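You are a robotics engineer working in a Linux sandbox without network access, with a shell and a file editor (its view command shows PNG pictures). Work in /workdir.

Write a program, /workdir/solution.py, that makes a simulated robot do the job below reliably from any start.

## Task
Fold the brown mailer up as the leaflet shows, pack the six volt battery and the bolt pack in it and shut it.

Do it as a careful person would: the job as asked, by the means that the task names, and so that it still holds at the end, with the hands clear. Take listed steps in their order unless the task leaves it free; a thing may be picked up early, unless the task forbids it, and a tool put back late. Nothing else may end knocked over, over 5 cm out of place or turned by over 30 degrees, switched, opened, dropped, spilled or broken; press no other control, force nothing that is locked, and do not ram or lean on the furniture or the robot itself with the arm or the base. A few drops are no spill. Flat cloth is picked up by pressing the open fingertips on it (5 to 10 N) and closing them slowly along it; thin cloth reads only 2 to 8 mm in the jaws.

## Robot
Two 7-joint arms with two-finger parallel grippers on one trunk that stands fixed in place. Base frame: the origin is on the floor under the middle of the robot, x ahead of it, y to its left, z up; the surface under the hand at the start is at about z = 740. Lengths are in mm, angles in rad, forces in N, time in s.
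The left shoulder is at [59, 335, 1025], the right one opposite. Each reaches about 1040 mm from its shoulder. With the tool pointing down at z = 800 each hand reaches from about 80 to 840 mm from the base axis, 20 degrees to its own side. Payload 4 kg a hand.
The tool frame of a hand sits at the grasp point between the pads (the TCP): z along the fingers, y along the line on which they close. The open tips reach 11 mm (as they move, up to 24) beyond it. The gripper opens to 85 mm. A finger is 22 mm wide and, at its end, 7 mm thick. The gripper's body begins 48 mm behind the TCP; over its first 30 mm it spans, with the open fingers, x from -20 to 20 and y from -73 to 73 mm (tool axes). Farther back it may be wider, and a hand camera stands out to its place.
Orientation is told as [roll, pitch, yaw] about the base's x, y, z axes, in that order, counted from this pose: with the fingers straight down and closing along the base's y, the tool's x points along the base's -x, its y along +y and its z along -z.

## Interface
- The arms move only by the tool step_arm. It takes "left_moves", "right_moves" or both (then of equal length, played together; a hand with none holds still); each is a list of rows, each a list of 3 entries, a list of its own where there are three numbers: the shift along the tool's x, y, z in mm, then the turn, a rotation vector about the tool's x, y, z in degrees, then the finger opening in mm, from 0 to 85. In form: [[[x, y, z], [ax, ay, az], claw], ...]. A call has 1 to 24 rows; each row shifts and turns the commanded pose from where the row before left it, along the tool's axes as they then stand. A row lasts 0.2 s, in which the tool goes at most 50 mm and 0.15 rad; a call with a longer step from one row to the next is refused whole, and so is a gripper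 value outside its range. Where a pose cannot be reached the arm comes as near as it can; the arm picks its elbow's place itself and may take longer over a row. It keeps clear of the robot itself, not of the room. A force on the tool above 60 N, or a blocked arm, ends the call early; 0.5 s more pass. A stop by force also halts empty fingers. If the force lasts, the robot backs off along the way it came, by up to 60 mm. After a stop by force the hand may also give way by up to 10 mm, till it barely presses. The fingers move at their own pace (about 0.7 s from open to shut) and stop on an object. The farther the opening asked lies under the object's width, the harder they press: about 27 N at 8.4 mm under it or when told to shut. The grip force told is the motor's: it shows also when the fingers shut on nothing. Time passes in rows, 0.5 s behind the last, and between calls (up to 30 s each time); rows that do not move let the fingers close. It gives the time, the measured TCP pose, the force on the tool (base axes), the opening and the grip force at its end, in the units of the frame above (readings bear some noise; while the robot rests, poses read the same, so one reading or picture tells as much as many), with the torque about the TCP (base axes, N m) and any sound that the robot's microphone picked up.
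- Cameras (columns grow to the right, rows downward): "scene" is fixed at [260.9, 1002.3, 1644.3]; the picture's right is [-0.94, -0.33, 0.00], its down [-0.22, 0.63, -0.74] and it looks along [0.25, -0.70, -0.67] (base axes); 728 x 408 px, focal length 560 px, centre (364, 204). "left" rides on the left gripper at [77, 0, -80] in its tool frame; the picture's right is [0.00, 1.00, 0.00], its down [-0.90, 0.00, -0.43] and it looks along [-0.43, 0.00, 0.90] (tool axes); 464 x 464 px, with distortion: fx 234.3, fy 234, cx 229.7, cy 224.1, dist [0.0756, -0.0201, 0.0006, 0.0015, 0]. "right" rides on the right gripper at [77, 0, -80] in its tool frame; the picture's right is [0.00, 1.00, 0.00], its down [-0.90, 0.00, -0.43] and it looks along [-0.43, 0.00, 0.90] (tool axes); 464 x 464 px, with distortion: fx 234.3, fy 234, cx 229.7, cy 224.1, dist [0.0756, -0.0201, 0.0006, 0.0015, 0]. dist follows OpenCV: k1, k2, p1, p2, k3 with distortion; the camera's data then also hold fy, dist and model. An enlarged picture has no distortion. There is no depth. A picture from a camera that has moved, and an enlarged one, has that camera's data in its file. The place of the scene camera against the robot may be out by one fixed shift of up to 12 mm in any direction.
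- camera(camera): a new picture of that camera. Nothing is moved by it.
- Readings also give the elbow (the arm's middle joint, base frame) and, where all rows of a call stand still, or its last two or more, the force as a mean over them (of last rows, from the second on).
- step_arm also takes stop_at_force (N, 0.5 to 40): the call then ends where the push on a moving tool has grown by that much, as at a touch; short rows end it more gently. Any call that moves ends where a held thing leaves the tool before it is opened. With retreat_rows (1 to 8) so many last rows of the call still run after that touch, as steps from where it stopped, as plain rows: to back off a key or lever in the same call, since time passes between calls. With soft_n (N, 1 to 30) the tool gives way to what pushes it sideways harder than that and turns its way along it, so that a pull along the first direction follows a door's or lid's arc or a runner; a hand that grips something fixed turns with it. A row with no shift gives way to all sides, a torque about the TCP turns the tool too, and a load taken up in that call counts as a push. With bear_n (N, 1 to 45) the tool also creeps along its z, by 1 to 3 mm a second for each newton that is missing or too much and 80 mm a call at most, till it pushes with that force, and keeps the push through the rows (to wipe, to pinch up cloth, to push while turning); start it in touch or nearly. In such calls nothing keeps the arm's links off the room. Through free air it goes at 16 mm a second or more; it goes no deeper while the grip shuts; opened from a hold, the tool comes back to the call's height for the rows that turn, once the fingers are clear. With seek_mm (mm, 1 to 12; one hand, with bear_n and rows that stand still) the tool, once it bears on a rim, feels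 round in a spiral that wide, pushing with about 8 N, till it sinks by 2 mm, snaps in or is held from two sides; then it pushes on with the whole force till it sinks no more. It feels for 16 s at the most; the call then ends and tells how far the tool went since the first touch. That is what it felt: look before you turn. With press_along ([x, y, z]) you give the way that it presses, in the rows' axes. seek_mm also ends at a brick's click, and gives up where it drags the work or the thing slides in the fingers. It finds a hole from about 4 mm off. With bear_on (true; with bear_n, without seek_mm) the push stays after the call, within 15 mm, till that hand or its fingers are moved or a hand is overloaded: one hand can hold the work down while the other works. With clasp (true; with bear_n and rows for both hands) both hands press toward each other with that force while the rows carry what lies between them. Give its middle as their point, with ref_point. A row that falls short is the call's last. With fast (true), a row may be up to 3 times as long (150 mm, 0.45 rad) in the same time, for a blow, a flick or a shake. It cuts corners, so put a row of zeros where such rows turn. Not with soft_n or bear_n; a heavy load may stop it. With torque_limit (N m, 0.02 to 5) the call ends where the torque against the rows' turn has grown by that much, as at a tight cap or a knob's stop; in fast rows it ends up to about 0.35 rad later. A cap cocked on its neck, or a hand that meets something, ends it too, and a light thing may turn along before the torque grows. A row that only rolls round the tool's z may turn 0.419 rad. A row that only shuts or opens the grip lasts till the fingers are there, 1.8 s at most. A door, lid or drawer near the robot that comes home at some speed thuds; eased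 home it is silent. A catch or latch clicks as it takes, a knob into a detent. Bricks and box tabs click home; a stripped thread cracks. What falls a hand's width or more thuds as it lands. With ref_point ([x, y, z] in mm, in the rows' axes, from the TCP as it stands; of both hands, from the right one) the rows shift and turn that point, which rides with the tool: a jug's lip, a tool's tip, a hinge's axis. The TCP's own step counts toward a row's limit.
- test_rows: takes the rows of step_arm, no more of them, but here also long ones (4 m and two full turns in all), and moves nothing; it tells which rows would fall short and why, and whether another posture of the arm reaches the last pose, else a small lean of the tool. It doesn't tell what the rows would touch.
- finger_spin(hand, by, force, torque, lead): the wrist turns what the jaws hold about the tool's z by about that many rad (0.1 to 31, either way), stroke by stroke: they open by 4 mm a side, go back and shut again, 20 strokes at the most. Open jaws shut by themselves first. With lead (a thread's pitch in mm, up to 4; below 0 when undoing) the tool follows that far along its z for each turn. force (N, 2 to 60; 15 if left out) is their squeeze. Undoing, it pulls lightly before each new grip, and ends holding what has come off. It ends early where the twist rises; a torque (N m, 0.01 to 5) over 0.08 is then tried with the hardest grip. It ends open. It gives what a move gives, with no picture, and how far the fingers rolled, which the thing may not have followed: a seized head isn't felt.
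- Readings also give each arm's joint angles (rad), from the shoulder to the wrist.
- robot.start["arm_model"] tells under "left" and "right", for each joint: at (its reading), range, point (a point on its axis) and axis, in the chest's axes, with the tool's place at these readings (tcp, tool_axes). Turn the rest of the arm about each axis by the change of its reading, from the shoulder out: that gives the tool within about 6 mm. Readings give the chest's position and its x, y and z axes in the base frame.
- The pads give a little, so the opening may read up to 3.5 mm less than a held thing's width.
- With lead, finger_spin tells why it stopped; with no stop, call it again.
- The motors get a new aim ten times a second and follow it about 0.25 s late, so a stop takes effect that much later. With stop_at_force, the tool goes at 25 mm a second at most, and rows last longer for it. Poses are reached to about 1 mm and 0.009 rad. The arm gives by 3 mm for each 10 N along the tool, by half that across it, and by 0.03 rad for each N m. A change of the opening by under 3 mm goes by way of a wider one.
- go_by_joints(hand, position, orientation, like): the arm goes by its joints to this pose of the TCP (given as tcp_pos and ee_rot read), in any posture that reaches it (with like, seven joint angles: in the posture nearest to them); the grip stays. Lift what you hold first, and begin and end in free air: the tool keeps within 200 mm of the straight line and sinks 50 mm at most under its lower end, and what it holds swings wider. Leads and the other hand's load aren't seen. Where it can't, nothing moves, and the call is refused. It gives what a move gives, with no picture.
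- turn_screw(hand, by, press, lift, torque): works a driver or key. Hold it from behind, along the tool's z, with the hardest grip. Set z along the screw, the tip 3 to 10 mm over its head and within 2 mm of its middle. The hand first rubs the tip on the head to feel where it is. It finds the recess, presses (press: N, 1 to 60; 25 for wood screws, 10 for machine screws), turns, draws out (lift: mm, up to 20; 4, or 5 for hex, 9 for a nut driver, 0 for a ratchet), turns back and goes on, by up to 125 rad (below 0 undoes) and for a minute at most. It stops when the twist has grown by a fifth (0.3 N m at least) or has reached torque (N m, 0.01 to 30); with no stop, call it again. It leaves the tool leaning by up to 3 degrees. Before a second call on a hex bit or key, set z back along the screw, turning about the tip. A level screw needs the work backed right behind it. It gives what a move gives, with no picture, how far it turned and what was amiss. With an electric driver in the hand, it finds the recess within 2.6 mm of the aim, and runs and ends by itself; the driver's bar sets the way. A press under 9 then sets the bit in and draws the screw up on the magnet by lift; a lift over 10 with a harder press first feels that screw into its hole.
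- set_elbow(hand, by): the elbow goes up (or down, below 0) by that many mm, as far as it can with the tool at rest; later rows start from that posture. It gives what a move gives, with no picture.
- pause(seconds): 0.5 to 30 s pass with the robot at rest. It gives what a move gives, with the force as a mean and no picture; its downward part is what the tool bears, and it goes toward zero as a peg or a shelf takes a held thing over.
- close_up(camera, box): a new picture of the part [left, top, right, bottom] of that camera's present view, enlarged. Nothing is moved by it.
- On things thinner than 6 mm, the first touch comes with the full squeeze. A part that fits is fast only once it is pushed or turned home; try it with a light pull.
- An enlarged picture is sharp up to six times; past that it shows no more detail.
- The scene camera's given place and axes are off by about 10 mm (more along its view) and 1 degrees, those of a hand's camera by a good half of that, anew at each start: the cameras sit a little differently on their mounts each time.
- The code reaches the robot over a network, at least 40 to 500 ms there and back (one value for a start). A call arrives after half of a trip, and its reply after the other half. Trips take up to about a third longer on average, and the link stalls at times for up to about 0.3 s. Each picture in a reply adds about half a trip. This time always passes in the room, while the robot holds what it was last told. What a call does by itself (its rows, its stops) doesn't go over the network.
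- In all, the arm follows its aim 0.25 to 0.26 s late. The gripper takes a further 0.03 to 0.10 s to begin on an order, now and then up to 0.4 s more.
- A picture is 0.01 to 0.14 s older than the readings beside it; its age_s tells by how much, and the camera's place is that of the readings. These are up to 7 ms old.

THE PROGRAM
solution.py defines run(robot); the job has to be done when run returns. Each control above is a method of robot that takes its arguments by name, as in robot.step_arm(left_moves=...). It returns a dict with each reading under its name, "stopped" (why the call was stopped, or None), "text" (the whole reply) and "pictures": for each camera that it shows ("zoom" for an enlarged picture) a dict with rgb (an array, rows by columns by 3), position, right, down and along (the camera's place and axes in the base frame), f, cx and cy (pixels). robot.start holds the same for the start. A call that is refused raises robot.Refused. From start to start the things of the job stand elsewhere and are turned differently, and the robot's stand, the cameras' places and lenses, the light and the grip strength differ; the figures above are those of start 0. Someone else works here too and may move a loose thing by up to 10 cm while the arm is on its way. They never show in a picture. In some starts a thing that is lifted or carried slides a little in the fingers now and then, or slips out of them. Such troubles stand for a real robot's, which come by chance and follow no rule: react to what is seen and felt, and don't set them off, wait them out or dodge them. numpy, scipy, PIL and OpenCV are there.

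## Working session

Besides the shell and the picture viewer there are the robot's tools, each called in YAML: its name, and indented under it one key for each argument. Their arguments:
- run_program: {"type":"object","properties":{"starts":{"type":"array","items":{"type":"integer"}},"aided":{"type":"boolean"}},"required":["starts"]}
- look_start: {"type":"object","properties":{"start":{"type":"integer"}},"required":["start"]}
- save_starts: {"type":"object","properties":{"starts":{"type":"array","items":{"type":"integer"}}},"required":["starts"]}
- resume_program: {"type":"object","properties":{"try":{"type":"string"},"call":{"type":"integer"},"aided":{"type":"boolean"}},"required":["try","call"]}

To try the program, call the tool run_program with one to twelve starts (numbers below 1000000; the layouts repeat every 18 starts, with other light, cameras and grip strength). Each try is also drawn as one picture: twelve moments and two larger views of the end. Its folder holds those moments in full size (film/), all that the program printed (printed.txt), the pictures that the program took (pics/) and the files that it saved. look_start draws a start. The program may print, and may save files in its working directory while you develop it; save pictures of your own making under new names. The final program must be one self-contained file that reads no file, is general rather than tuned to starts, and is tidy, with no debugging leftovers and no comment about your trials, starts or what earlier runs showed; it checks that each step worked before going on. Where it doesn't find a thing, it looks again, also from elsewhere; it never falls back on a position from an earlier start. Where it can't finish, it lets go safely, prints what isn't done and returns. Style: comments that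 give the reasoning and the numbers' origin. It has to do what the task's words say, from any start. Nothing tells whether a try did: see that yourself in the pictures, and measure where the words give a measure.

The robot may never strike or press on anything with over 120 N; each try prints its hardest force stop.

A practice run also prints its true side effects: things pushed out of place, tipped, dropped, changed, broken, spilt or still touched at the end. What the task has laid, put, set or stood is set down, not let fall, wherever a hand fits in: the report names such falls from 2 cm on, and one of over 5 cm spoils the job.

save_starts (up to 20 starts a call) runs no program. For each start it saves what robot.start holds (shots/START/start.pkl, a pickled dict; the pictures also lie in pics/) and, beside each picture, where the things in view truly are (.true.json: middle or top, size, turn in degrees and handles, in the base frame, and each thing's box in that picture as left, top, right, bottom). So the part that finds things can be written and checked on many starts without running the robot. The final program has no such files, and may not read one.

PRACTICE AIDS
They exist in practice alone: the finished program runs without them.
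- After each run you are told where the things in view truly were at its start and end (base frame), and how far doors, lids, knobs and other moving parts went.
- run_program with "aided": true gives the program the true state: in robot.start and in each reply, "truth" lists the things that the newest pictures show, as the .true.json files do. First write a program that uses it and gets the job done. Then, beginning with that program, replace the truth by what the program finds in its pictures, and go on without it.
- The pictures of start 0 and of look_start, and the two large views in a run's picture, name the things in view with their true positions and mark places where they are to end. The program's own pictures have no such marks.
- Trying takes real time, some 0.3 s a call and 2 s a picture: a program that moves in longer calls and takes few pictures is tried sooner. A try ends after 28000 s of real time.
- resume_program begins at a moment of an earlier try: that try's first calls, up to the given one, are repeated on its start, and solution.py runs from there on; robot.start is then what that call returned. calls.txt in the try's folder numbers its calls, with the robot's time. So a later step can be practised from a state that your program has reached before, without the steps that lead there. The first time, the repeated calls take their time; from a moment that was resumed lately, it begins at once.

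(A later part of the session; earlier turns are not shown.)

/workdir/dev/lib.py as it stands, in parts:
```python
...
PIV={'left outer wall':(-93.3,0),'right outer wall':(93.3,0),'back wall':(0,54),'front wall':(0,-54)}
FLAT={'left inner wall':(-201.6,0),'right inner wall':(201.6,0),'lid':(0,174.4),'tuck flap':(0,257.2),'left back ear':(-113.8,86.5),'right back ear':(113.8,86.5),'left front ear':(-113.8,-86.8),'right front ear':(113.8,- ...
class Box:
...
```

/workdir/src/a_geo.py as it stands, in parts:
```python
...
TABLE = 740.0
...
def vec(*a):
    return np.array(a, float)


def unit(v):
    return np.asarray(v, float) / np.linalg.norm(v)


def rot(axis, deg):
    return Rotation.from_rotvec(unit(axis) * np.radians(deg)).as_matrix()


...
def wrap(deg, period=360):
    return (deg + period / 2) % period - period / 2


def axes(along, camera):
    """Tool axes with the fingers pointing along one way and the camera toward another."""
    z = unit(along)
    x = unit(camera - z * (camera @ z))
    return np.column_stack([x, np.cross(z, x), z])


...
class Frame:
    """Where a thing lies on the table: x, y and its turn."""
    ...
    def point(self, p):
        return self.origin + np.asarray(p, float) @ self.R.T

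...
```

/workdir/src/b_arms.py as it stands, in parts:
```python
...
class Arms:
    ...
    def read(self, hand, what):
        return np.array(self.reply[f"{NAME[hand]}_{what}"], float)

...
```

```bash
cd /workdir; ls start0/pics shots/0 shots/0/pics runs/033_start0 runs/033_start0/pics; cat shots/0/pics/*scene.true.json | head -c 3000; cat dev/grid.py dev/rect.py
```

```text
runs/033_start0:
calls.txt
film
film.png
pics
printed.txt
solution.py
views.pkl

runs/033_start0/pics:
000_left.json
000_left.png
000_right.json
000_right.png
000_scene.json
000_scene.png
002_left.json
002_left.png
003_right.json
003_right.png
004_scene.json
004_scene.png
007_left.json
007_left.png
008_right.json
008_right.png
009_zoom.json
009_zoom.png

shots/0:
pics
start.pkl

shots/0/pics:
000_left.json
000_left.png
000_left.true.json
000_right.json
000_right.png
000_right.true.json
000_scene.json
000_scene.png
000_scene.true.json

start0/pics:
000_left.json
000_left.png
000_right.json
000_right.png
000_scene.json
000_scene.png
{"time_s": 0.0, "things": [{"name": "brown mailer", "centre": [580.0, 47.0, 741.0], "size": [186.0, 108.0, 3.0], "yaw": 32.0, "tilt": 0, "foot_top_z": [740.0, 743.0], "box": [336, 170, 422, 211]}, {"name": "six volt battery", "centre": [547.0, 415.0, 752.0], "size": [97.0, 50.0, 24.0], "yaw": 8.0, "tilt": 0, "foot_top_z": [740.0, 764.0], "box": [307, 292, 361, 327]}, {"name": "brown mailer inside", "top": [578.0, 51.0, 743.0], "size": [142.0, 81.0], "yaw": 32.0}, {"name": "bolt pack", "centre": [638.0, -213.0, 749.0], "size": [66.0, 40.0, 18.0], "yaw": -1.0, "tilt": 0, "foot_top_z": [740.0, 758.0], "box": [375, 115, 396, 133]}, {"name": "brown mailer left front ear", "centre": [529.0, -86.0, 741.0], "handles": [[512.0, -93.0, 741.0]], "moves": "turns", "axis": [-0.53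, 0.85, 0.0], "pivot": [550.0, -76.0, 741.0], "now": -0.0, "shut_open": [90.0, 0.0], "box": [402, 154, 427, 170]}, {"name": "brown mailer left wall top", "centre": [440.0, -40.0, 741.0], "moves": "turns", "axis": [-0.53, 0.85, 0.0], "pivot": [443.0, -38.0, 741.0], "now": 0.0, "shut_open": [90.0, 0.0], "box": [437, 167, 452, 194]}, {"name": "brown mailer left outer wall", "centre": [472.0, -20.0, 741.0], "moves": "turns", "axis": [-0.53, 0.85, 0.0], "pivot": [501.0, -2.0, 741.0], "now": -0.0, "shut_open": [90.0, 0.0], "box": [410, 166, 450, 199]}, {"name": "brown mailer left inner wall", "centre": [409.0, -59.0, 741.0], "handles": [[387.0, -73.0, 741.0]], "moves": "turns", "axis": [-0.53, 0.85, 0.0], "pivot": [437.0, -41.0, 741.0], "now": 0.0, "shut_open": [90.0, 0.0], "box": [439, 163, 478, 193]}, {"name": "brown mailer tuck flap", "centre": [444.0, 266.0, 741.0], "handles": [[432.0, 285.0, 741.0]], "moves": "turns", "axis": [0.85, 0.53, 0.0], "pivot": [460.0, 240.0, 741.0], "now": -0.0, "shut_open": [90.0, 0.0], "box": [367, 253, 445, 287]}, {"name": "brown mailer lid", "centre": [488.0, 195.0, 741.0], "moves": "turns", "axis": [0.85, 0.53, 0.0], "pivot": [516.0, 151.0, 741.0], "now": -0.0, "shut_open": [90.0, 0.0], "box": [355, 219, 441, 266]}, {"name": "brown mailer front wall", "centre": [626.0, -27.0, 741.0], "moves": "turns", "axis": [-0.85, -0.53, 0.0], "pivot": [608.0, 1.0, 741.0], "now": 0.0, "shut_open": [90.0, 0.0], "box": [332, 154, 408, 181]}, {"name": "brown mailer right lid wing", "centre": [579.0, 252.0, 741.0], "handles": [[596.0, 274.0, 741.0]], "moves": "turns", "axis": [0.53, -0.85, 0.0], "pivot": [559.0, 237.0, 741.0], "now": 0.0, "shut_open": [90.0, 0.0], "box": [333, 232, 364, 264]}, {"name": "brown mailer back wall", "centre": [533.0, 122.0, 741.0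], "moves": "turns", "axis": [0.85, 0.53, 0.0], "pivot": [552.0, 93.0, 741.0], "now": -0.0, "shut_open": [90.0, 0.0], "box": [346, 199, 430, 232]}, {"name": "brown mailer left lid wing", "centre": [397.0, 139.0, 741.0], "handles": [[370.0, 134.0, 741.0]], "moves": "turns", "axis": [-0.53, 0.85, 0.0], "pivot": [419.0, 151.0, 741.0], "now": 0.0, "shut_open": [90.0, 0.0], "box": [427, 219, 462, 250]}, {"name": "brown mailimport sys,cv2,numpy as np
# usage: grid.py out cols width files...
out,cols,w=sys.argv[1],int(sys.argv[2]),int(sys.argv[3]); fs=sys.argv[4:]
ims=[]
for f in fs:
    i=cv2.imread(f); i=cv2.resize(i,(w,int(i.shape[0]*w/i.shape[1])),interpolation=cv2.INTER_AREA if w<i.shape[1] else cv2.INTER_CUBIC)
    cv2.putText(i,f.split('/')[-1][:-4],(4,16),0,.55,(0,255,255),2); ims.append(i)
rows=[]
for r in range(0,len(ims),cols):
    x=ims[r:r+cols]; h=max(i.shape[0] for i in x)
    x=[np.pad(i,((0,h-i.shape[0]),(0,0),(0,0))) for i in x]; x=np.hstack(x)
    rows.append(np.pad(x,((0,0),(0,cols*w-x.shape[1]),(0,0))))
cv2.imwrite(out,np.vstack(rows))
import cv2,json,numpy as np
d='runs/003_start6/pics/'
def proj(c,P):
    q=(P-np.array(c['position'])); X=q@np.array(c['right']);Y=q@np.array(c['down']);Z=q@np.array(c['along']); x,y=X/Z,Y/Z
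    return c['cx']+c['f']*x,c['cy']+c['f']*y
S=3;xs=np.arange(-260,260,1/S);ys=np.arange(300,-140,-1/S);X,Y=np.meshgrid(xs,ys)
a=np.radians(-91.1);P=np.dstack([406+X*np.cos(a)-Y*np.sin(a),18.4+X*np.sin(a)+Y*np.cos(a),X*0+743])
out=np.zeros(X.shape+(3,),np.uint8)
for n in ('008','007','006','004'):
    c=json.load(open(d+n+'_zoom.json'));im=cv2.imread(d+n+'_zoom.png');u,v=proj(c,P)
    w=cv2.remap(im,u.astype('f4'),v.astype('f4'),cv2.INTER_CUBIC);m=(u>1)&(v>1)&(u<im.shape[1]-2)&(v<im.shape[0]-2);out[m]=w[m]
cv2.imwrite('tmp/rect.png',out)
for x in range(-240,241,20): cv2.line(out,((x+260)*S,0),((x+260)*S,8),(0,0,255),1);cv2.putText(out,str(x),((x+260)*S-14,22),0,.4,(0,0,255),1)
for y in range(-120,300,20): cv2.line(out,(0,(300-y)*S),(8,(300-y)*S),(0,0,255),1);cv2.putText(out,str(y),(10,(300-y)*S+4),0,.4,(0,0,255),1)
cv2.imwrite('tmp/a.png',out)
```

```bash
cd /workdir; python3 dev/grid.py tmp/g.png 5 400 runs/033_start{0,5,7,16}/pics/{002_left,003_right,004_scene,007_left,008_right}.png; ls tmp | head -50
```

```text
a.png
c.py
g.png
r.py
rect.png
sc0.png
sc1.png
sc2.png
t1.py
```

View /workdir/tmp/g.png

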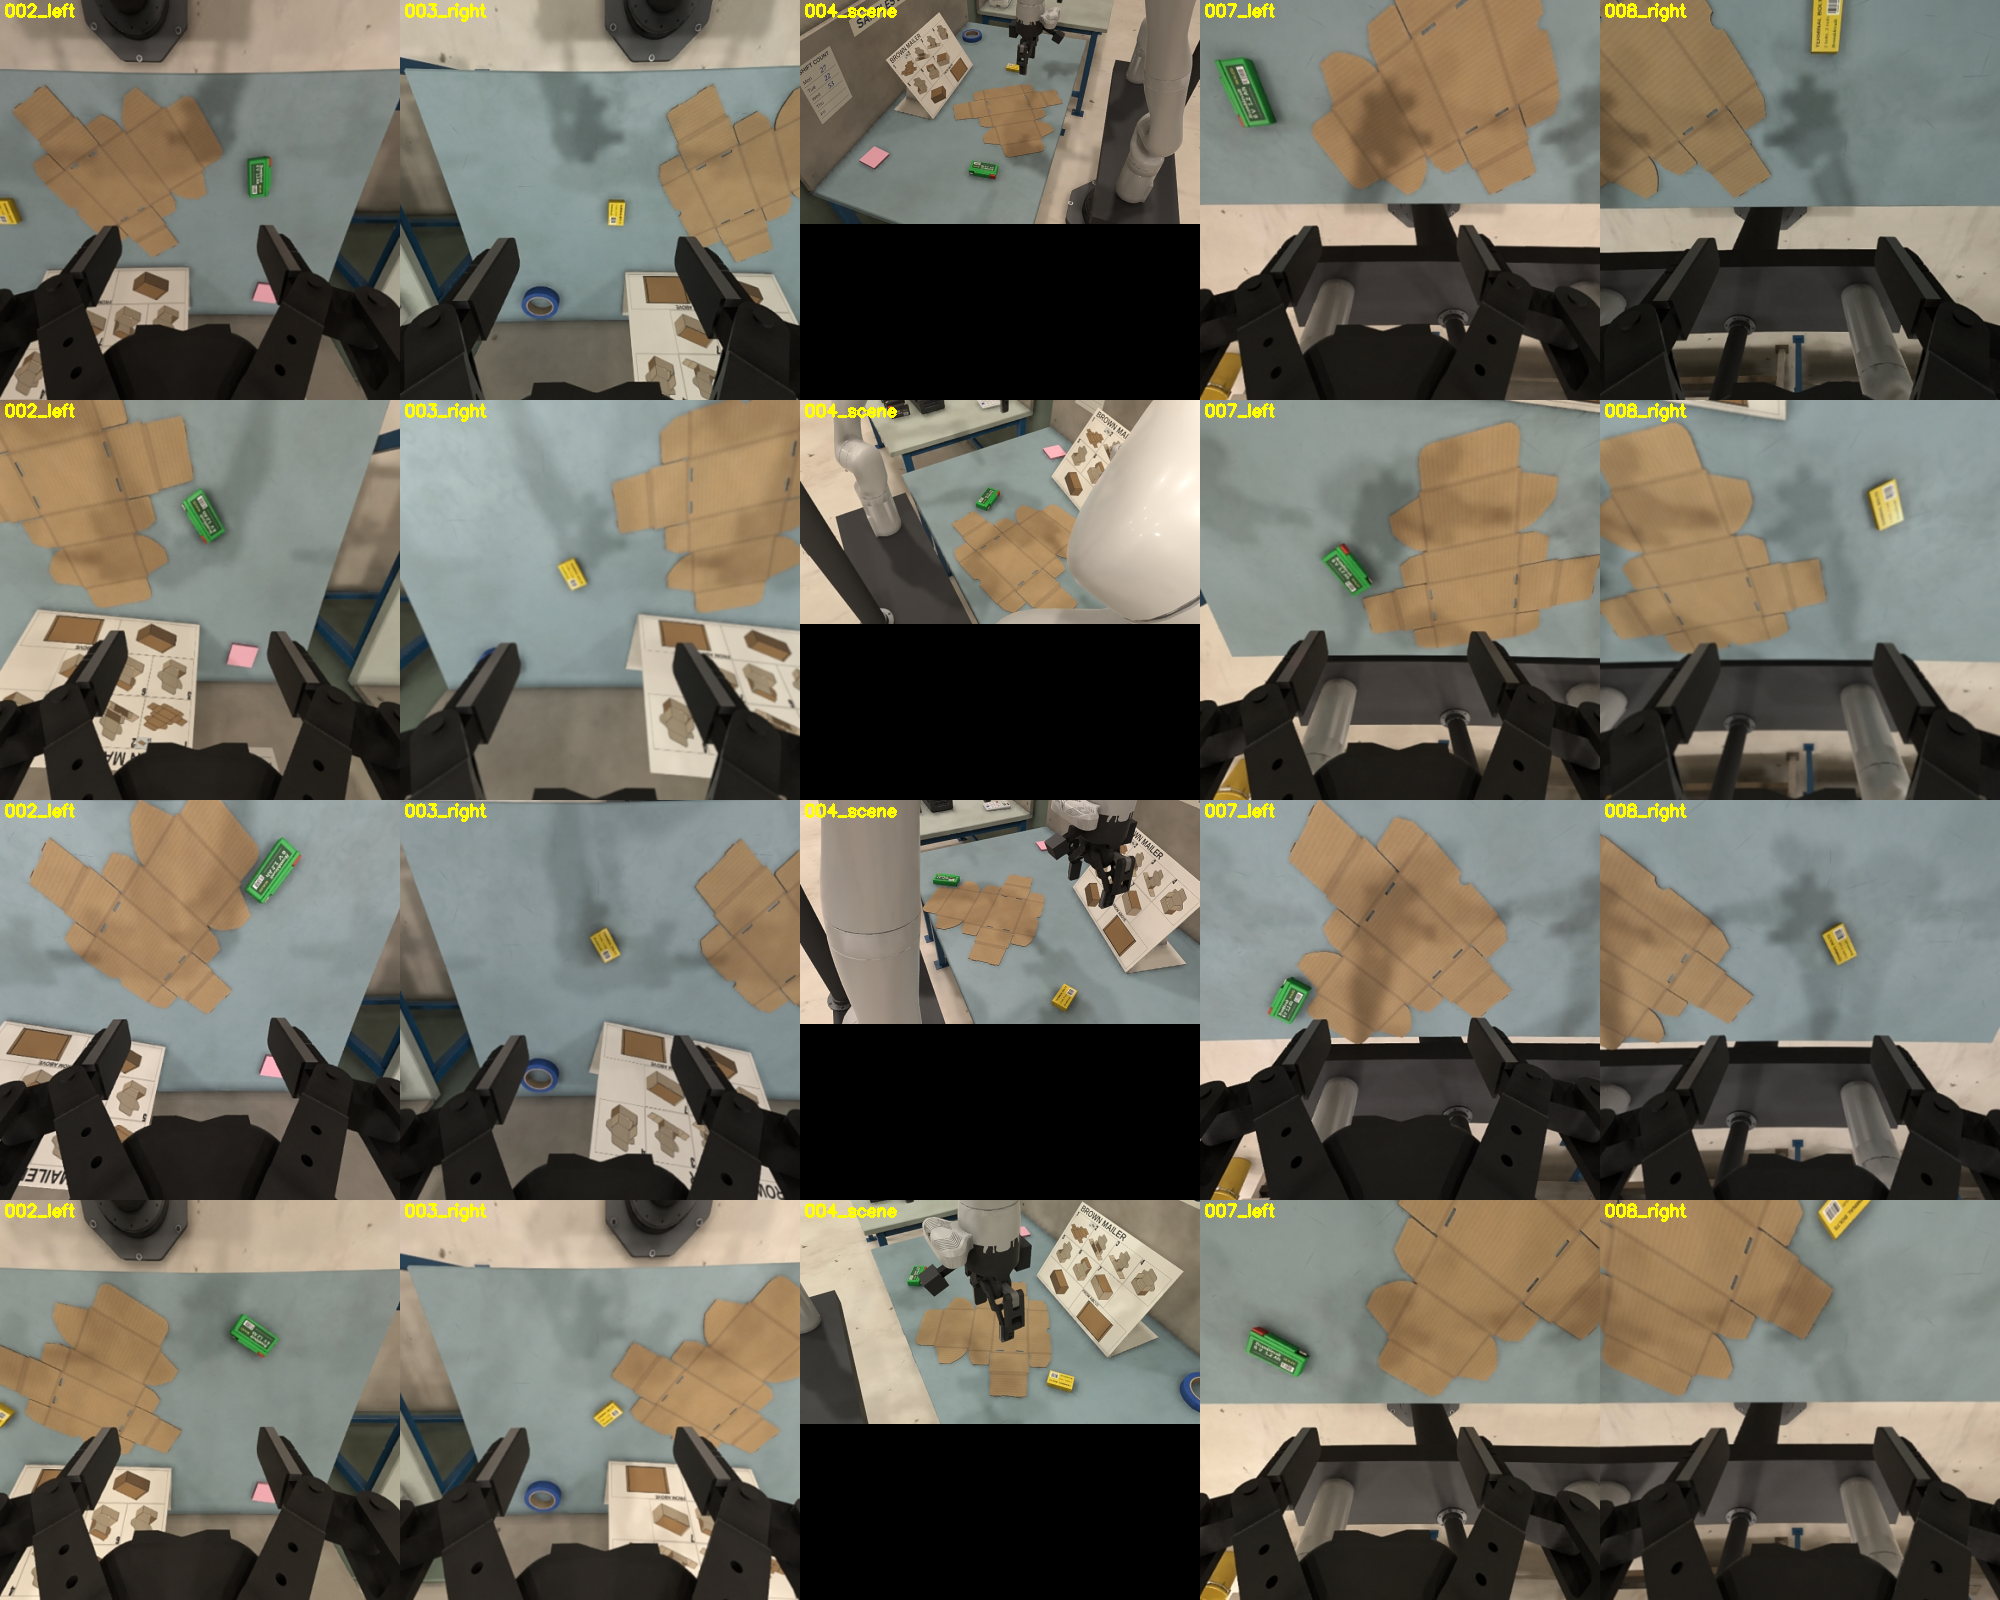

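```bash
cd /workdir; ls runs/002_start2/pics runs/003_start6/pics | tr '\n' ' '; cat runs/033_start0/pics/007_left.json; echo; cat runs/033_start0/pics/009_zoom.json; echo; cat runs/003_start6/pics/004_zoom.json;echo; cat runs/003_start6/pics/000_scene.json; python3 dev/grid.py tmp/g.png 3 600 runs/002_start2/pics/*zoom.png
```

```text
runs/002_start2/pics: 005_zoom.png {"position": [548.1, 169.6, 1129.5], "right": [0.0006, -1.0, -0.0028], "down": [-0.9014, -0.0019, 0.4331], "along": [-0.4331, 0.0023, -0.9014], "f": 234.3, "cx": 229.7, "cy": 224.1, "fy": 234.0, "dist": [0.0756, -0.0201, 0.0006, 0.0015, 0], "model": "radial", "age_s": 0.023}
{"position": [548.0, 169.7, 1129.6], "right": [-0.0006, -1.0, -0.0025], "down": [-0.9015, -0.0006, 0.4329], "along": [-0.4329, 0.0025, -0.9015], "f": 478.0, "cx": 259.1, "cy": 345.2, "age_s": 0.031}
ls: cannot access 'runs/003_start6/pics': No such file or directory
cat: runs/003_start6/pics/004_zoom.json: No such file or directory
cat: runs/003_start6/pics/000_scene.json: No such file or directory
```

View /workdir/tmp/g.png

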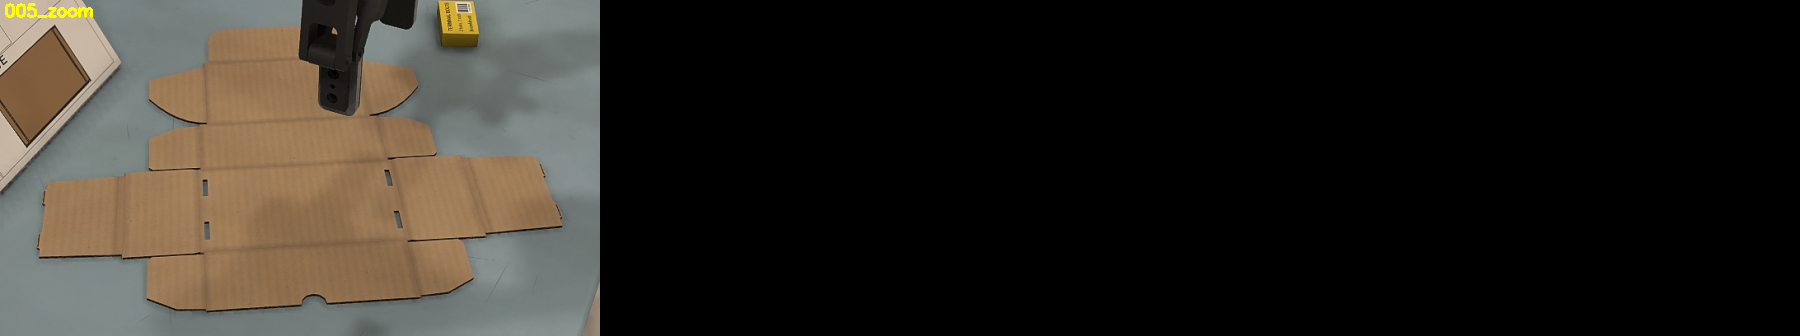

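```bash
cd /workdir; cat > tmp/c.py <<'E'
import pickle,cv2,numpy as np
rows=[]
for s in (0,5,7,16):
    st,P=pickle.load(open(f'runs/033_start{s}/views.pkl','rb'))
    row=[]
    for n,p in (P[0],P[2],P[4]):
        im=cv2.GaussianBlur(p['rgb'].astype('f4'),(0,0),1)+4
        u=np.log(im[...,0]/im[...,1]); v=np.log(im[...,1]/im[...,2]); m=im.max(-1)>50
        H=np.histogram2d(v[m],u[m],bins=300,range=[[-.5,1],[-.75,.75]])[0]
        h=cv2.applyColorMap(np.clip(np.log1p(H)*40,0,255).astype('u1')[::-1],cv2.COLORMAP_TURBO)
        for k in range(0,300,50): cv2.line(h,(k,0),(k,299),(90,90,90)); cv2.line(h,(0,k),(299,k),(90,90,90))
        cv2.line(h,(150,0),(150,299),(255,255,255)); cv2.line(h,(0,200),(299,200),(255,255,255))
        row.append(h)
    rows.append(np.vstack(row))
cv2.imwrite('tmp/a.png',np.hstack(rows))
ims=[]
for s in (0,5,7,16):
    st,P=pickle.load(open(f'runs/033_start{s}/views.pkl','rb'))
    im=P[3][1]['rgb']; f=im.astype('f4'); m=(f[...,1]>1.5*f[...,0])&(f[...,1]>1.3*f[...,2])&(f[...,1]>60); y,x=np.nonzero(m); y=int(np.median(y)); x=int(np.median(x))
    ims.append(cv2.resize(cv2.getRectSubPix(im,(110,110),(x,y)),(300,300),interpolation=cv2.INTER_CUBIC)[...,::-1])
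cv2.imwrite('tmp/a.png',np.vstack([np.hstack(rows),np.hstack(ims)]))
E
python3 tmp/c.py
```

```text
(no output)
```

View /workdir/tmp/a.png

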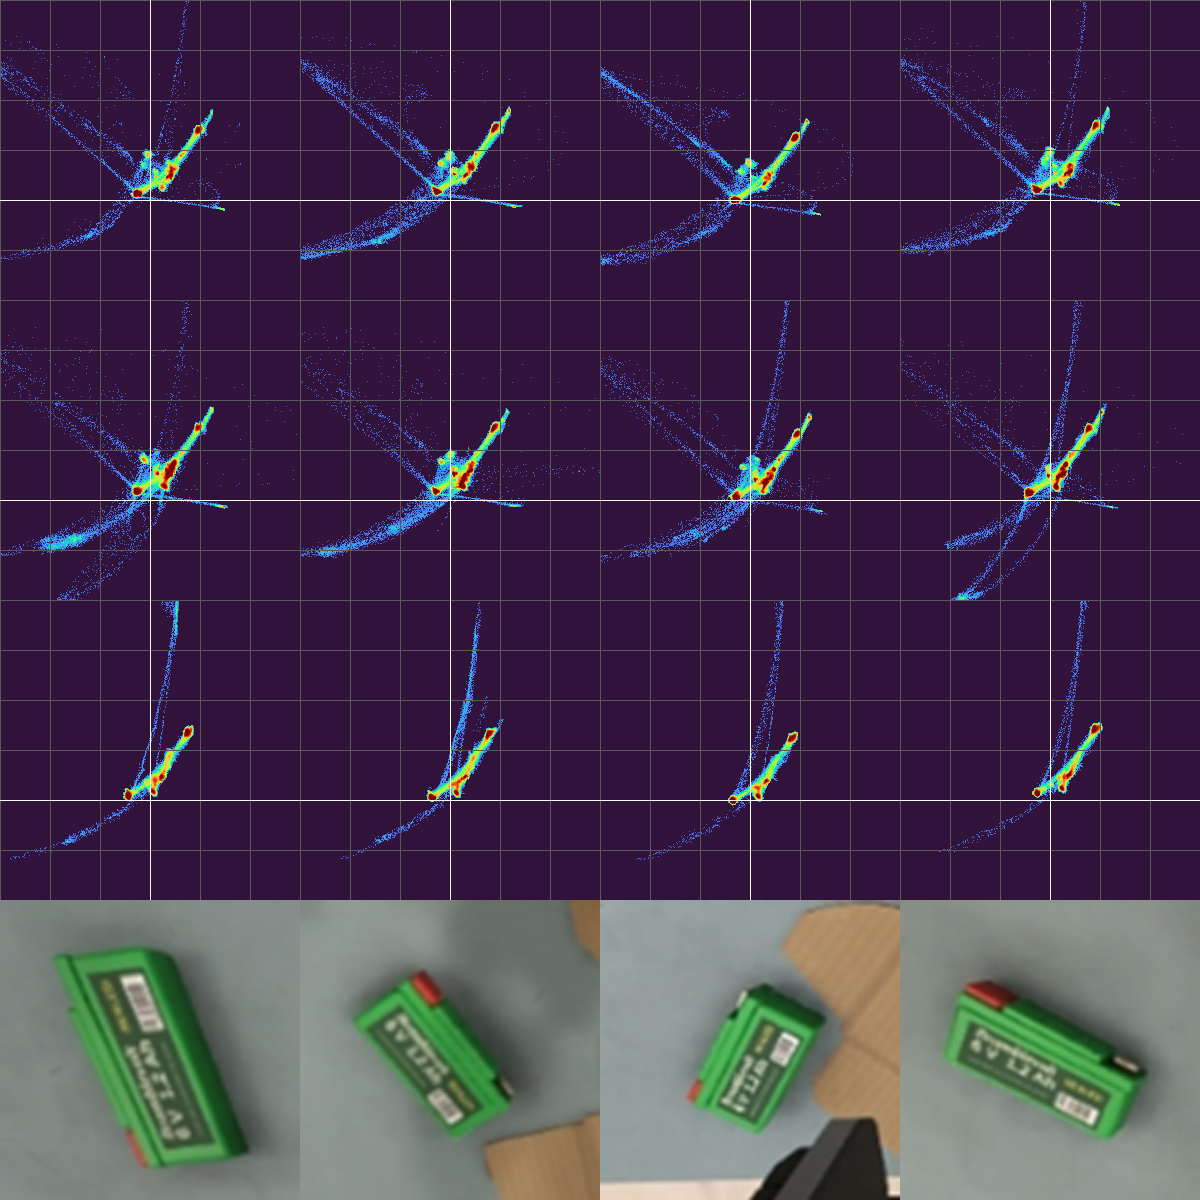

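```bash
cd /workdir; cat > src/c_vision.py <<'E'


# ----------------------------------------------------------------------------
# The things, as convex solids. Sizes are measured on close-ups of them.
# ----------------------------------------------------------------------------

def rectangle(x0, x1, y0, y1):
    return [(x0, y0), (x1, y0), (x1, y1), (x0, y1)]


def prism(outline, z0, z1):
    return np.array([(x, y, z) for z in (z0, z1) for x, y in outline], float)


def blank_panels():
    """name: (parent, point on the crease, its axis, outline), in the flat blank.

    x runs along the box, y from the front wall to the lid; a panel that comes
    in pairs is named with the sign of its x. The card is 3 thick and bends
    about its middle."""
    ear = [(90, 56.5), (136.5, 56.5), (140.3, 60), (140.3, 103), (116, 118), (90, 119.5)]
    wing = [(83, 125), (95, 127.5), (110, 136), (125, 150), (141.5, 170), (141.5, 199), (83, 220)]
    tuck = [(78, 227), (78, 266), (76.3, 274.4), (71.6, 281.6), (64.4, 286.3), (56, 288)]
    panels = {
        "base": (None, 0, X, rectangle(-93.3, 93.3, -54, 54)),
        "front": ("base", -54 * Y, -X, rectangle(-90, 90, -122, -54)),
        "back": ("base", 54 * Y, X, rectangle(-90, 90, 54, 122)),
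        "lid": ("back", 122 * Y, X, rectangle(-83, 83, 122, 227)),
        "tuck": ("lid", 227 * Y, X, tuck + [(-x, y) for x, y in tuck[::-1]])}
    for s in (-1, 1):
        for name, parent, crease, outline in (
                ("front ear", "front", 90, [(x, -y) for x, y in ear]),
                ("back ear", "back", 90, ear),
                ("wing", "lid", 82, wing),
                ("outer", "base", 93.3, rectangle(93.3, 161.3, -55.5, 55.5)),
                ("top", ("outer", s), 161.3, rectangle(161.3, 168.2, -53, 53)),
                ("inner", ("top", s), 168.2, [(168.2, -51), (234.3, -48.2), (234.3, 48.2), (168.2, 51)])):
            panels[name, s] = parent, s * crease * X, -s * Y, [(s * x, y) for x, y in outline]
    return {name: (parent, crease + 1.5 * Z, axis, prism(outline, 0, 3))
            for name, (parent, crease, axis, outline) in panels.items()}


PANELS = blank_panels()


class Thing:
    """A state (x, y, yaw and more) with a shape that the pictures can be held against."""

    def __init__(self, name, colour, size=None):
        self.name, self.colour, self.size = name, colour, size
        self.state = {"x": 0.0, "y": 0.0, "yaw": 0.0}

    @property
    def frame(self):
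        return Frame(self.state["x"], self.state["y"], self.state["yaw"])

    def shape(self, state):
        length, width, height = self.size
        return [prism(rectangle(-length / 2, length / 2, -width / 2, width / 2), 0, height)]

    def solids(self, state):
        frame = Frame(state["x"], state["y"], state["yaw"])
        return [frame.point(solid) for solid in self.shape(state)]


class Mailer(Thing):
    """Its state also holds the angle of every crease."""

    def __init__(self):
        super().__init__("mailer", "card")
        self.state.update(dict.fromkeys(PANELS, 0.0))

    def shape(self, state):
        placed, solids = {None: (np.eye(3), np.zeros(3))}, []
        for name, (parent, crease, axis, corners) in PANELS.items():
            R, t = placed[parent]
            Q = cv2.Rodrigues(axis * np.radians(state[name]))[0]
            R, t = placed[name] = R @ Q, t + R @ (crease - Q @ crease)
            solids.append(corners @ R.T + t)
        return solids


# ----------------------------------------------------------------------------
# Seeing. Everything stands out from the table by its hue, so things are placed
# by fitting their outline to the border between the two colours.
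# ----------------------------------------------------------------------------

class View:
    """One picture, rid of its distortion, with its pixels sorted by colour."""

    def __init__(self, camera, picture):
        self.camera = camera
        self.position = np.array(picture["position"], float)
        self.axes = np.array([picture[k] for k in ("right", "down", "along")], float)
        self.f = vec(picture["f"], picture.get("fy", picture["f"]))
        self.c = vec(picture["cx"], picture["cy"]) - 0.5
        rgb = np.asarray(picture["rgb"], np.float32)
        if picture.get("dist") is not None:
            K = np.array([[self.f[0], 0, self.c[0]], [0, self.f[1], self.c[1]], [0, 0, 1]])
            rgb = cv2.undistort(rgb, K, np.array(picture["dist"], float))
        rgb = cv2.GaussianBlur(rgb, (0, 0), 0.9) + 4
        self.size = np.array(rgb.shape[1::-1])
        # Log ratios red/green and green/blue hardly change in shadow.
        self.hue = np.log(rgb[..., :2] / rgb[..., 1:])
        lit = rgb.max(axis=2) > 48          # darker than that is gripper
        if camera.table_hue is None:
            camera.table_hue = self.table_hue(lit)
        u, v = np.moveaxis(self.hue - camera.table_hue, 2, 0)
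        self.table = lit & (np.hypot(u, v) < 0.075)
        # Against the table, card reads (0.3, 0.33), grey and white things (0.15, 0.1),
        # the battery (-0.7, 0.6) and the pack (0.2, 1.3). Each share is 0 on the
        # table, 1 on the thing and a half on its border.
        self.share = {"card": (u + v) / 0.63, "green": (v - u) / 0.9, "yellow": v / 0.9}
        self.mask = {"card": lit & (u + v > 0.47) & (u > 0.2) & (abs(v - 1.15 * u) < 0.17),
                     "green": lit & (v - u > 0.45) & (u < -0.12) & (v > 0.12),
                     "yellow": lit & (v > 0.7) & (u > 0) & (v > 2.3 * u)}
        self.lit, self.borders = lit, {}

    def table_hue(self, lit):
        """The coolest large patch of colour where the work lies."""
        spots = np.mgrid[350:650:8, -560:560:8, TABLE:TABLE + 1].reshape(3, -1).T
        hues = self.sample(self.hue, spots)[self.sample(lit, spots)]
        warmth = hues.sum(axis=1)
        return np.median(hues[warmth < np.percentile(warmth, 10) + 0.08], axis=0)

    def project(self, points):
        shift, turn = self.camera.error[:3], cv2.Rodrigues(np.radians(self.camera.error[3:]))[0]
        q = ((points - self.position) @ self.axes.T - shift) @ turn
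        return self.c + self.f * q[..., :2] / np.maximum(q[..., 2:], 1e-3), q[..., 2]

    def at(self, image, pixels):
        """The image's values at pixels; zero outside of it."""
        inside = ((pixels > -0.5) & (pixels < self.size - 0.5)).all(axis=-1)
        u, v = np.moveaxis(np.where(inside[..., None], pixels + 0.5, 0).astype(int), -1, 0)
        return image[v, u] * inside.reshape(inside.shape + (1,) * (image.ndim - 2))

    def sample(self, image, points):
        return self.at(image, self.project(points)[0])

    def backdrop(self, colour):
        return self.table if colour == "card" else self.table | self.mask["card"]

    def evidence(self, colour):
        """1 where the colour is, -1 where it can't be, 0 where something may hide it."""
        return self.mask[colour].astype(np.float32) - self.backdrop(colour)

    def border(self, colour):
        """Points on the colour's border with the backdrop, and their outward normals."""
        if colour not in self.borders:
            share = self.share[colour]
            inner = (share > 0.5).astype(np.uint8)
            v, u = np.nonzero(inner - cv2.erode(inner, cv2.getStructuringElement(cv2.MORPH_CROSS, (3, 3))))
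            slope = np.column_stack([cv2.Sobel(share, cv2.CV_32F, dx, 1 - dx)[v, u] for dx in (1, 0)]) / 8
            steep = np.linalg.norm(slope, axis=1, keepdims=True) + 1e-6
            normals = -slope / steep
            points = np.column_stack([u, v]) + normals * np.minimum((share[v, u, None] - 0.5) / steep, 1)
            keep = (self.at(self.mask[colour], points - 3 * normals)
                    & self.at(self.backdrop(colour), points + 4 * normals))
            self.borders[colour] = points[keep], normals[keep]
        return self.borders[colour]

    def draw(self, solids):
        """The solids' silhouette, and the edges of their hulls as pairs of corner numbers."""
        pixels, depth = self.project(np.vstack(solids))
        image, edges, first = np.zeros(self.size[::-1], np.uint8), [], 0
        for solid in solids:
            own = np.arange(first, first + len(solid))
            first += len(solid)
            if depth[own].min() > 15:
                hull = own[cv2.convexHull(pixels[own].astype(np.float32), returnPoints=False)[:, 0]]
                cv2.fillConvexPoly(image, np.round(pixels[hull] * 16).astype(np.int32), 1, shift=4)
                edges += zip(hull, np.roll(hull, -1))
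        return image, np.array(edges, int).reshape(-1, 2), pixels

    def match(self, colour, solids, gate):
        """Border points within gate pixels of the silhouette, each with its edge."""
        image, edges, pixels = self.draw(solids)
        points, normals = self.border(colour)
        start, run = pixels[edges[:, 0]], pixels[edges[:, 1]] - pixels[edges[:, 0]]
        length = np.linalg.norm(run, axis=1) + 1e-9
        counts = np.minimum(length / 1.5, 600).astype(int)
        edge = np.repeat(np.arange(len(edges)), counts)
        t = (np.arange(len(edge)) - (np.cumsum(counts) - counts)[edge] + 0.5) / counts[edge]
        spots = start[edge] + run[edge] * t[:, None]
        outward = (run / length[:, None])[edge, ::-1] * (1, -1)
        free = self.at(1 - image, spots + 2.5 * outward) > 0
        if not free.any() or not len(points):
            return points[:0], edges[:0]
        # Normals count as well, so that a point does not take an edge that faces away.
        tree = cKDTree(np.hstack([spots, 1.5 * gate * outward])[free])
        distance, nearest = tree.query(np.hstack([points, 1.5 * gate * normals]))
        near = distance < 1.3 * gate
        return points[near], edges[edge[free][nearest[near]]]

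    def offsets(self, corners, points, edges):
        pixels = self.project(corners)[0]
        a, run = pixels[edges[:, 0]], pixels[edges[:, 1]] - pixels[edges[:, 0]]
        d = points - a
        return (d[:, 0] * run[:, 1] - d[:, 1] * run[:, 0]) / (np.linalg.norm(run, axis=1) + 1e-9)


class Camera:
    def __init__(self, name, spread):
        self.name, self.spread, self.table_hue = name, spread, None
        self.error = np.zeros(6)            # shift and turn on its mount, in its own axes


def fit(thing, views, spread, cameras=(), gates=(14, 10, 7, 5, 4, 3, 2.5, 2.5)):
    """Moves the entries of the thing's state named in spread until its outline lies on the border.

    spread tells how far each may be off; the cameras given have their mounting
    error fitted too. Returns how far each entry may still be off."""
    keys = list(spread)
    prior = np.concatenate([[thing.state[k] for k in keys]] + [np.zeros(6) for _ in cameras])
    loose = np.concatenate([list(spread.values())] + [camera.spread for camera in cameras])
    p = np.concatenate([prior[:len(keys)]] + [camera.error for camera in cameras])

    def solids(p):
        thing.state.update(zip(keys, p))
        for camera, error in zip(cameras, p[len(keys):].reshape(-1, 6)):
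            camera.error = error
        return thing.solids(thing.state)

    def offsets(p):
        corners = np.vstack(solids(p))
        return np.concatenate([view.offsets(corners, *pair) for view, pair in zip(views, pairs)])

    for gate in gates:
        pairs = [view.match(thing.colour, solids(p), gate) for view in views]
        r = offsets(p)
        J = np.column_stack([(offsets(p + 0.01 * e) - r) / 0.01 for e in np.eye(len(p))])
        # Neighbouring points err together, so each counts as good to 3 pixels only.
        weighted = J.T / (1 + (2.5 * r / gate) ** 2) / 3 ** 2
        covariance = np.linalg.inv(weighted @ J + np.diag(1 / loose ** 2))
        p = p - covariance @ (weighted @ r + (p - prior) / loose ** 2)
    solids(p)
    return dict(zip(keys, np.sqrt(np.diag(covariance))))


def support(thing, views, state):
    solids = thing.solids(state)
    return sum(cv2.sumElems(view.evidence(thing.colour) * view.draw(solids)[0])[0] for view in views)


def misfit(thing, views):
    """The share of the thing's visible silhouette in which the backdrop shows."""
    solids, right, wrong = thing.solids(thing.state), 0, 0
    for view in views:
        core = cv2.erode(view.draw(solids)[0], np.ones((5, 5), np.uint8)) > 0
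        right += np.count_nonzero(core & view.mask[thing.colour])
        wrong += np.count_nonzero(core & view.backdrop(thing.colour))
    return (wrong + 1) / (right + wrong + 1)


def search(thing, views, xs, ys, yaws):
    """Puts the thing at the grid point where most of it falls on its colour."""
    spots = np.vstack([(solid + solid.mean(axis=0) * k) / (1 + k)
                       for solid in thing.shape(thing.state) for k in (0.2, 1.5)])
    spots = spots[::max(1, len(spots) // 150) | 1]
    places = np.array([(x, y, TABLE) for x in xs for y in ys])
    images, best = [view.evidence(thing.colour) for view in views], -np.inf
    for yaw in yaws:
        points = places[:, None] + spots @ rot(Z, yaw).T
        score = sum(view.sample(image, points).sum(axis=1) for view, image in zip(views, images))
        if score.max() > best:
            best = score.max()
            thing.state.update(zip(("x", "y"), places[score.argmax()]), yaw=yaw)
E
cat > dev/v1.py <<'E'
import sys,time,pickle,json,glob
exec(''.join(open(f'/workdir/src/{n}.py').read() for n in('a_geo','b_arms','c_vision')))
np.set_printoptions(precision=2,suppress=True,linewidth=200)
def overlay(views,pics,things):
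    out=[]
    for v,p in zip(views,pics):
        im=p['rgb'].copy()
        if p.get('dist') is not None: im=cv2.undistort(im,np.array([[v.f[0],0,v.c[0]],[0,v.f[1],v.c[1]],[0,0,1]]),np.array(p['dist'],float))
        im=cv2.resize(im[...,::-1],None,fx=2,fy=2,interpolation=cv2.INTER_CUBIC)
        for t in things:
            _,e,px=v.draw(t.solids(t.state))
            for a,b in e: cv2.line(im,tuple(np.round((px[a]*2+.5)*16).astype(int).tolist()),tuple(np.round((px[b]*2+.5)*16).astype(int).tolist()),(255,255,0),1,cv2.LINE_AA,4)
            for q in v.border(t.colour)[0]: im[min(int(q[1]*2+1),im.shape[0]-1),min(int(q[0]*2+1),im.shape[1]-1)]=(0,0,255)
        out.append(im)
    return out
PIV={'left outer wall':(-93.3,0),'right outer wall':(93.3,0),'back wall':(0,54),'front wall':(0,-54)}
FLAT={'left inner wall':(-201.6,0),'right inner wall':(201.6,0),'lid':(0,174.4),'tuck flap':(0,257.2),'left back ear':(-113.8,86.5),'right back ear':(113.8,86.5),'left front ear':(-113.8,-86.8),'right front ear':(113.8,-86.8),'left lid wing':(-107,174.2),'right lid wing':(107,174.2)}
def true_frame(T):
    m=T.get('brown mailer'); src=[];dst=[];ax=[]
    if m: src.append((0,0)); dst.append(m['centre'][:2])
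    for n,p in PIV.items():
        t=T.get('brown mailer '+n)
        if t: src.append(p); dst.append(t['pivot'][:2]); d=unit(p); ax.append(np.arctan2(t['axis'][1],t['axis'][0])-np.arctan2(-d[0],d[1]))
    for n,p in FLAT.items():
        t=T.get('brown mailer '+n)
        if t and t['centre'][2]<743.5 and abs(t['now'])<2: src.append(p); dst.append(t['centre'][:2])
    src=np.array(src,float);dst=np.array(dst,float); a=src-src.mean(0); c=dst-dst.mean(0)
    z=((c[:,0]+1j*c[:,1])*(a[:,0]-1j*a[:,1])).sum()+sum(np.exp(1j*x) for x in ax)*100**2
    if m: z+=np.exp(1j*np.radians(m['yaw']))*55**2
    yaw=np.degrees(np.angle(z)); o=dst.mean(0)-rot(Z,yaw)[:2,:2]@src.mean(0)
    return vec(o[0],o[1],yaw)
if __name__=='__main__':
  for s in (0,4,5,7,16):
    st,P=pickle.load(open(f'runs/033_start{s}/views.pkl','rb'))
    T={t['name']:t for f in glob.glob(f'shots/{s}/pics/*.true.json') for t in json.load(open(f))['things']}
    C={n:Camera(n,vec(4,4,4,.5,.5,.5)*(2 if n=='scene' else 1)) for n in('left','right','scene')}
    P=P+list(st.items()); t0=time.time()
    V=[View(C[n],p) for n,p in P]; m=Mailer(); t1=time.time()
    search(m,V[:2],range(300,700,16),range(-220,221,16),range(0,360,10)); t2=time.time(); s0=m.frame.xyt
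    fit(m,V,{'x':30,'y':30,'yaw':20},gates=(24,16,12,10)); s1=m.frame.xyt
    sd=fit(m,V,{'x':30,'y':30,'yaw':20},C.values()); t3=time.time()
    tr=true_frame(T); print(s,tr,wrap(s0-tr),wrap(s1-tr),wrap(m.frame.xyt-tr),np.array(list(sd.values())),'misfit %.3f'%misfit(m,V),'t %.1f %.1f %.1f'%(t1-t0,t2-t1,t3-t2))
    for c in C.values(): print('   ',c.name,c.error,c.table_hue)
    its=[Thing('six volt battery','green',(97,48,24)),Thing('bolt pack','yellow',(66,40,18))]
    for it in its:
        t0=time.time(); search(it,V[:2],range(250,760,10),range(-580,580,10),range(0,180,30)); sd=fit(it,V,{'x':30,'y':30,'yaw':30}); t=T[it.name]
        print('   ',it.name,wrap(it.frame.xyt-vec(*t['centre'][:2],t['yaw']),180),np.array(list(sd.values())),'%.3f'%misfit(it,V),'t %.1f'%(time.time()-t0))
    if s==0: o=overlay(V,[p for n,p in P],[m]+its); cv2.imwrite('tmp/a.png',np.hstack([o[0],o[3]]))
E
python3 dev/v1.py
```

```text
0 [580.03  47.33  31.86] [ -8.03 -11.33  -1.86] [ 0.19 -0.79  0.08] [0.44 0.12 0.02] [0.21 0.19 0.07] misfit 0.001 t 0.3 0.7 0.6
    left [  3.77   3.12 -11.9    0.16   0.45   0.21] [-0.06  0.03]
    right [1.28 1.03 3.68 0.45 0.01 0.34] [-0.11  0.02]
    scene [-3.49  8.63 -0.74 -1.01 -0.68  0.38] [-0.06  0.05]
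    six volt battery [ 0.38  0.77 -0.98] [0.34 0.3  0.66] 0.004 t 0.2
    bolt pack [1.43 0.03 0.22] [0.51 0.34 1.02] 0.002 t 0.2
4 [511.42 -86.49 103.91] [-3.42 -5.51 -3.91] [ 3.8  -1.42 -0.73] [-1.39  0.27 -0.02] [0.51 0.44 0.09] misfit 0.000 t 0.3 0.7 0.6
    left [  3.13  -5.9  -10.47   0.1    0.25   0.14] [-0.08  0.03]
    right [ 0.28  1.38  1.35  0.25 -0.27 -0.2 ] [-0.08 -0.  ]
    scene [-4.83 11.5  -8.27 -0.51  0.56  1.32] [-0.08  0.02]
    six volt battery [-1.57  1.28 -0.4 ] [0.41 0.3  0.7 ] 0.007 t 0.2
    bolt pack [-0.65  0.09  0.63] [0.52 0.46 1.24] 0.000 t 0.2
5 [347.03   8.76 -78.27] [ 0.97 11.24 -1.73] [0.35 2.66 0.24] [-0.89  1.67  0.11] [0.16 0.2  0.04] misfit 0.000 t 0.2 0.7 0.5
    left [ 0.9  -1.26 -7.41 -0.55  0.11 -0.35] [-0.07  0.04]
    right [-0.27 -4.48  2.2   0.07  0.13  0.04] [-0.09  0.01]
    scene [-6.09 11.17  6.79  0.06 -0.59  0.26] [-0.07  0.04]
    six volt battery [-2.    2.14 -0.49] [0.31 0.29 0.55] 0.006 t 0.2
    bolt pack [-1.06  2.17 -0.44] [0.6  0.48 1.39] 0.001 t 0.2
7 [475.02 137.05  48.86] [ 0.98 -5.05  1.14] [-1.18  0.59  0.45] [-0.26 -0.68  0.09] [0.19 0.17 0.09] misfit 0.000 t 0.2 0.5 0.4
    left [-0.34  5.18 -9.82 -0.39 -0.02  0.52] [-0.07 -0.  ]
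    right [-0.58 -2.11 -7.02 -0.1  -0.14  0.1 ] [-0.09 -0.01]
    scene [-1.37  5.83  0.91  0.19  0.38  0.32] [-0.07  0.01]
    six volt battery [-1.22 -1.92  0.21] [0.37 0.36 0.62] 0.001 t 0.2
    bolt pack [ 0.14 -0.75 -0.49] [0.41 0.34 0.82] 0.001 t 0.2
16 [630.88  -3.45  59.21] [-10.88  -8.55   0.79] [-0.2  -2.72  0.18] [-0.54 -0.09 -0.07] [0.2  0.23 0.05] misfit 0.000 t 0.2 0.5 0.4
    left [  5.19   2.39 -10.46  -0.06   0.33   0.1 ] [-0.06  0.05]
    right [-2.19  1.44 -4.35 -0.74  0.05  0.45] [-0.07  0.03]
    scene [-5.08  7.73  6.54  0.6  -0.77 -0.43] [-0.1   0.04]
    six volt battery [-1.6   0.72  0.05] [0.35 0.39 0.63] 0.006 t 0.2
    bolt pack [-0.48  0.05 -0.32] [0.36 0.35 0.91] 0.000 t 0.2
```

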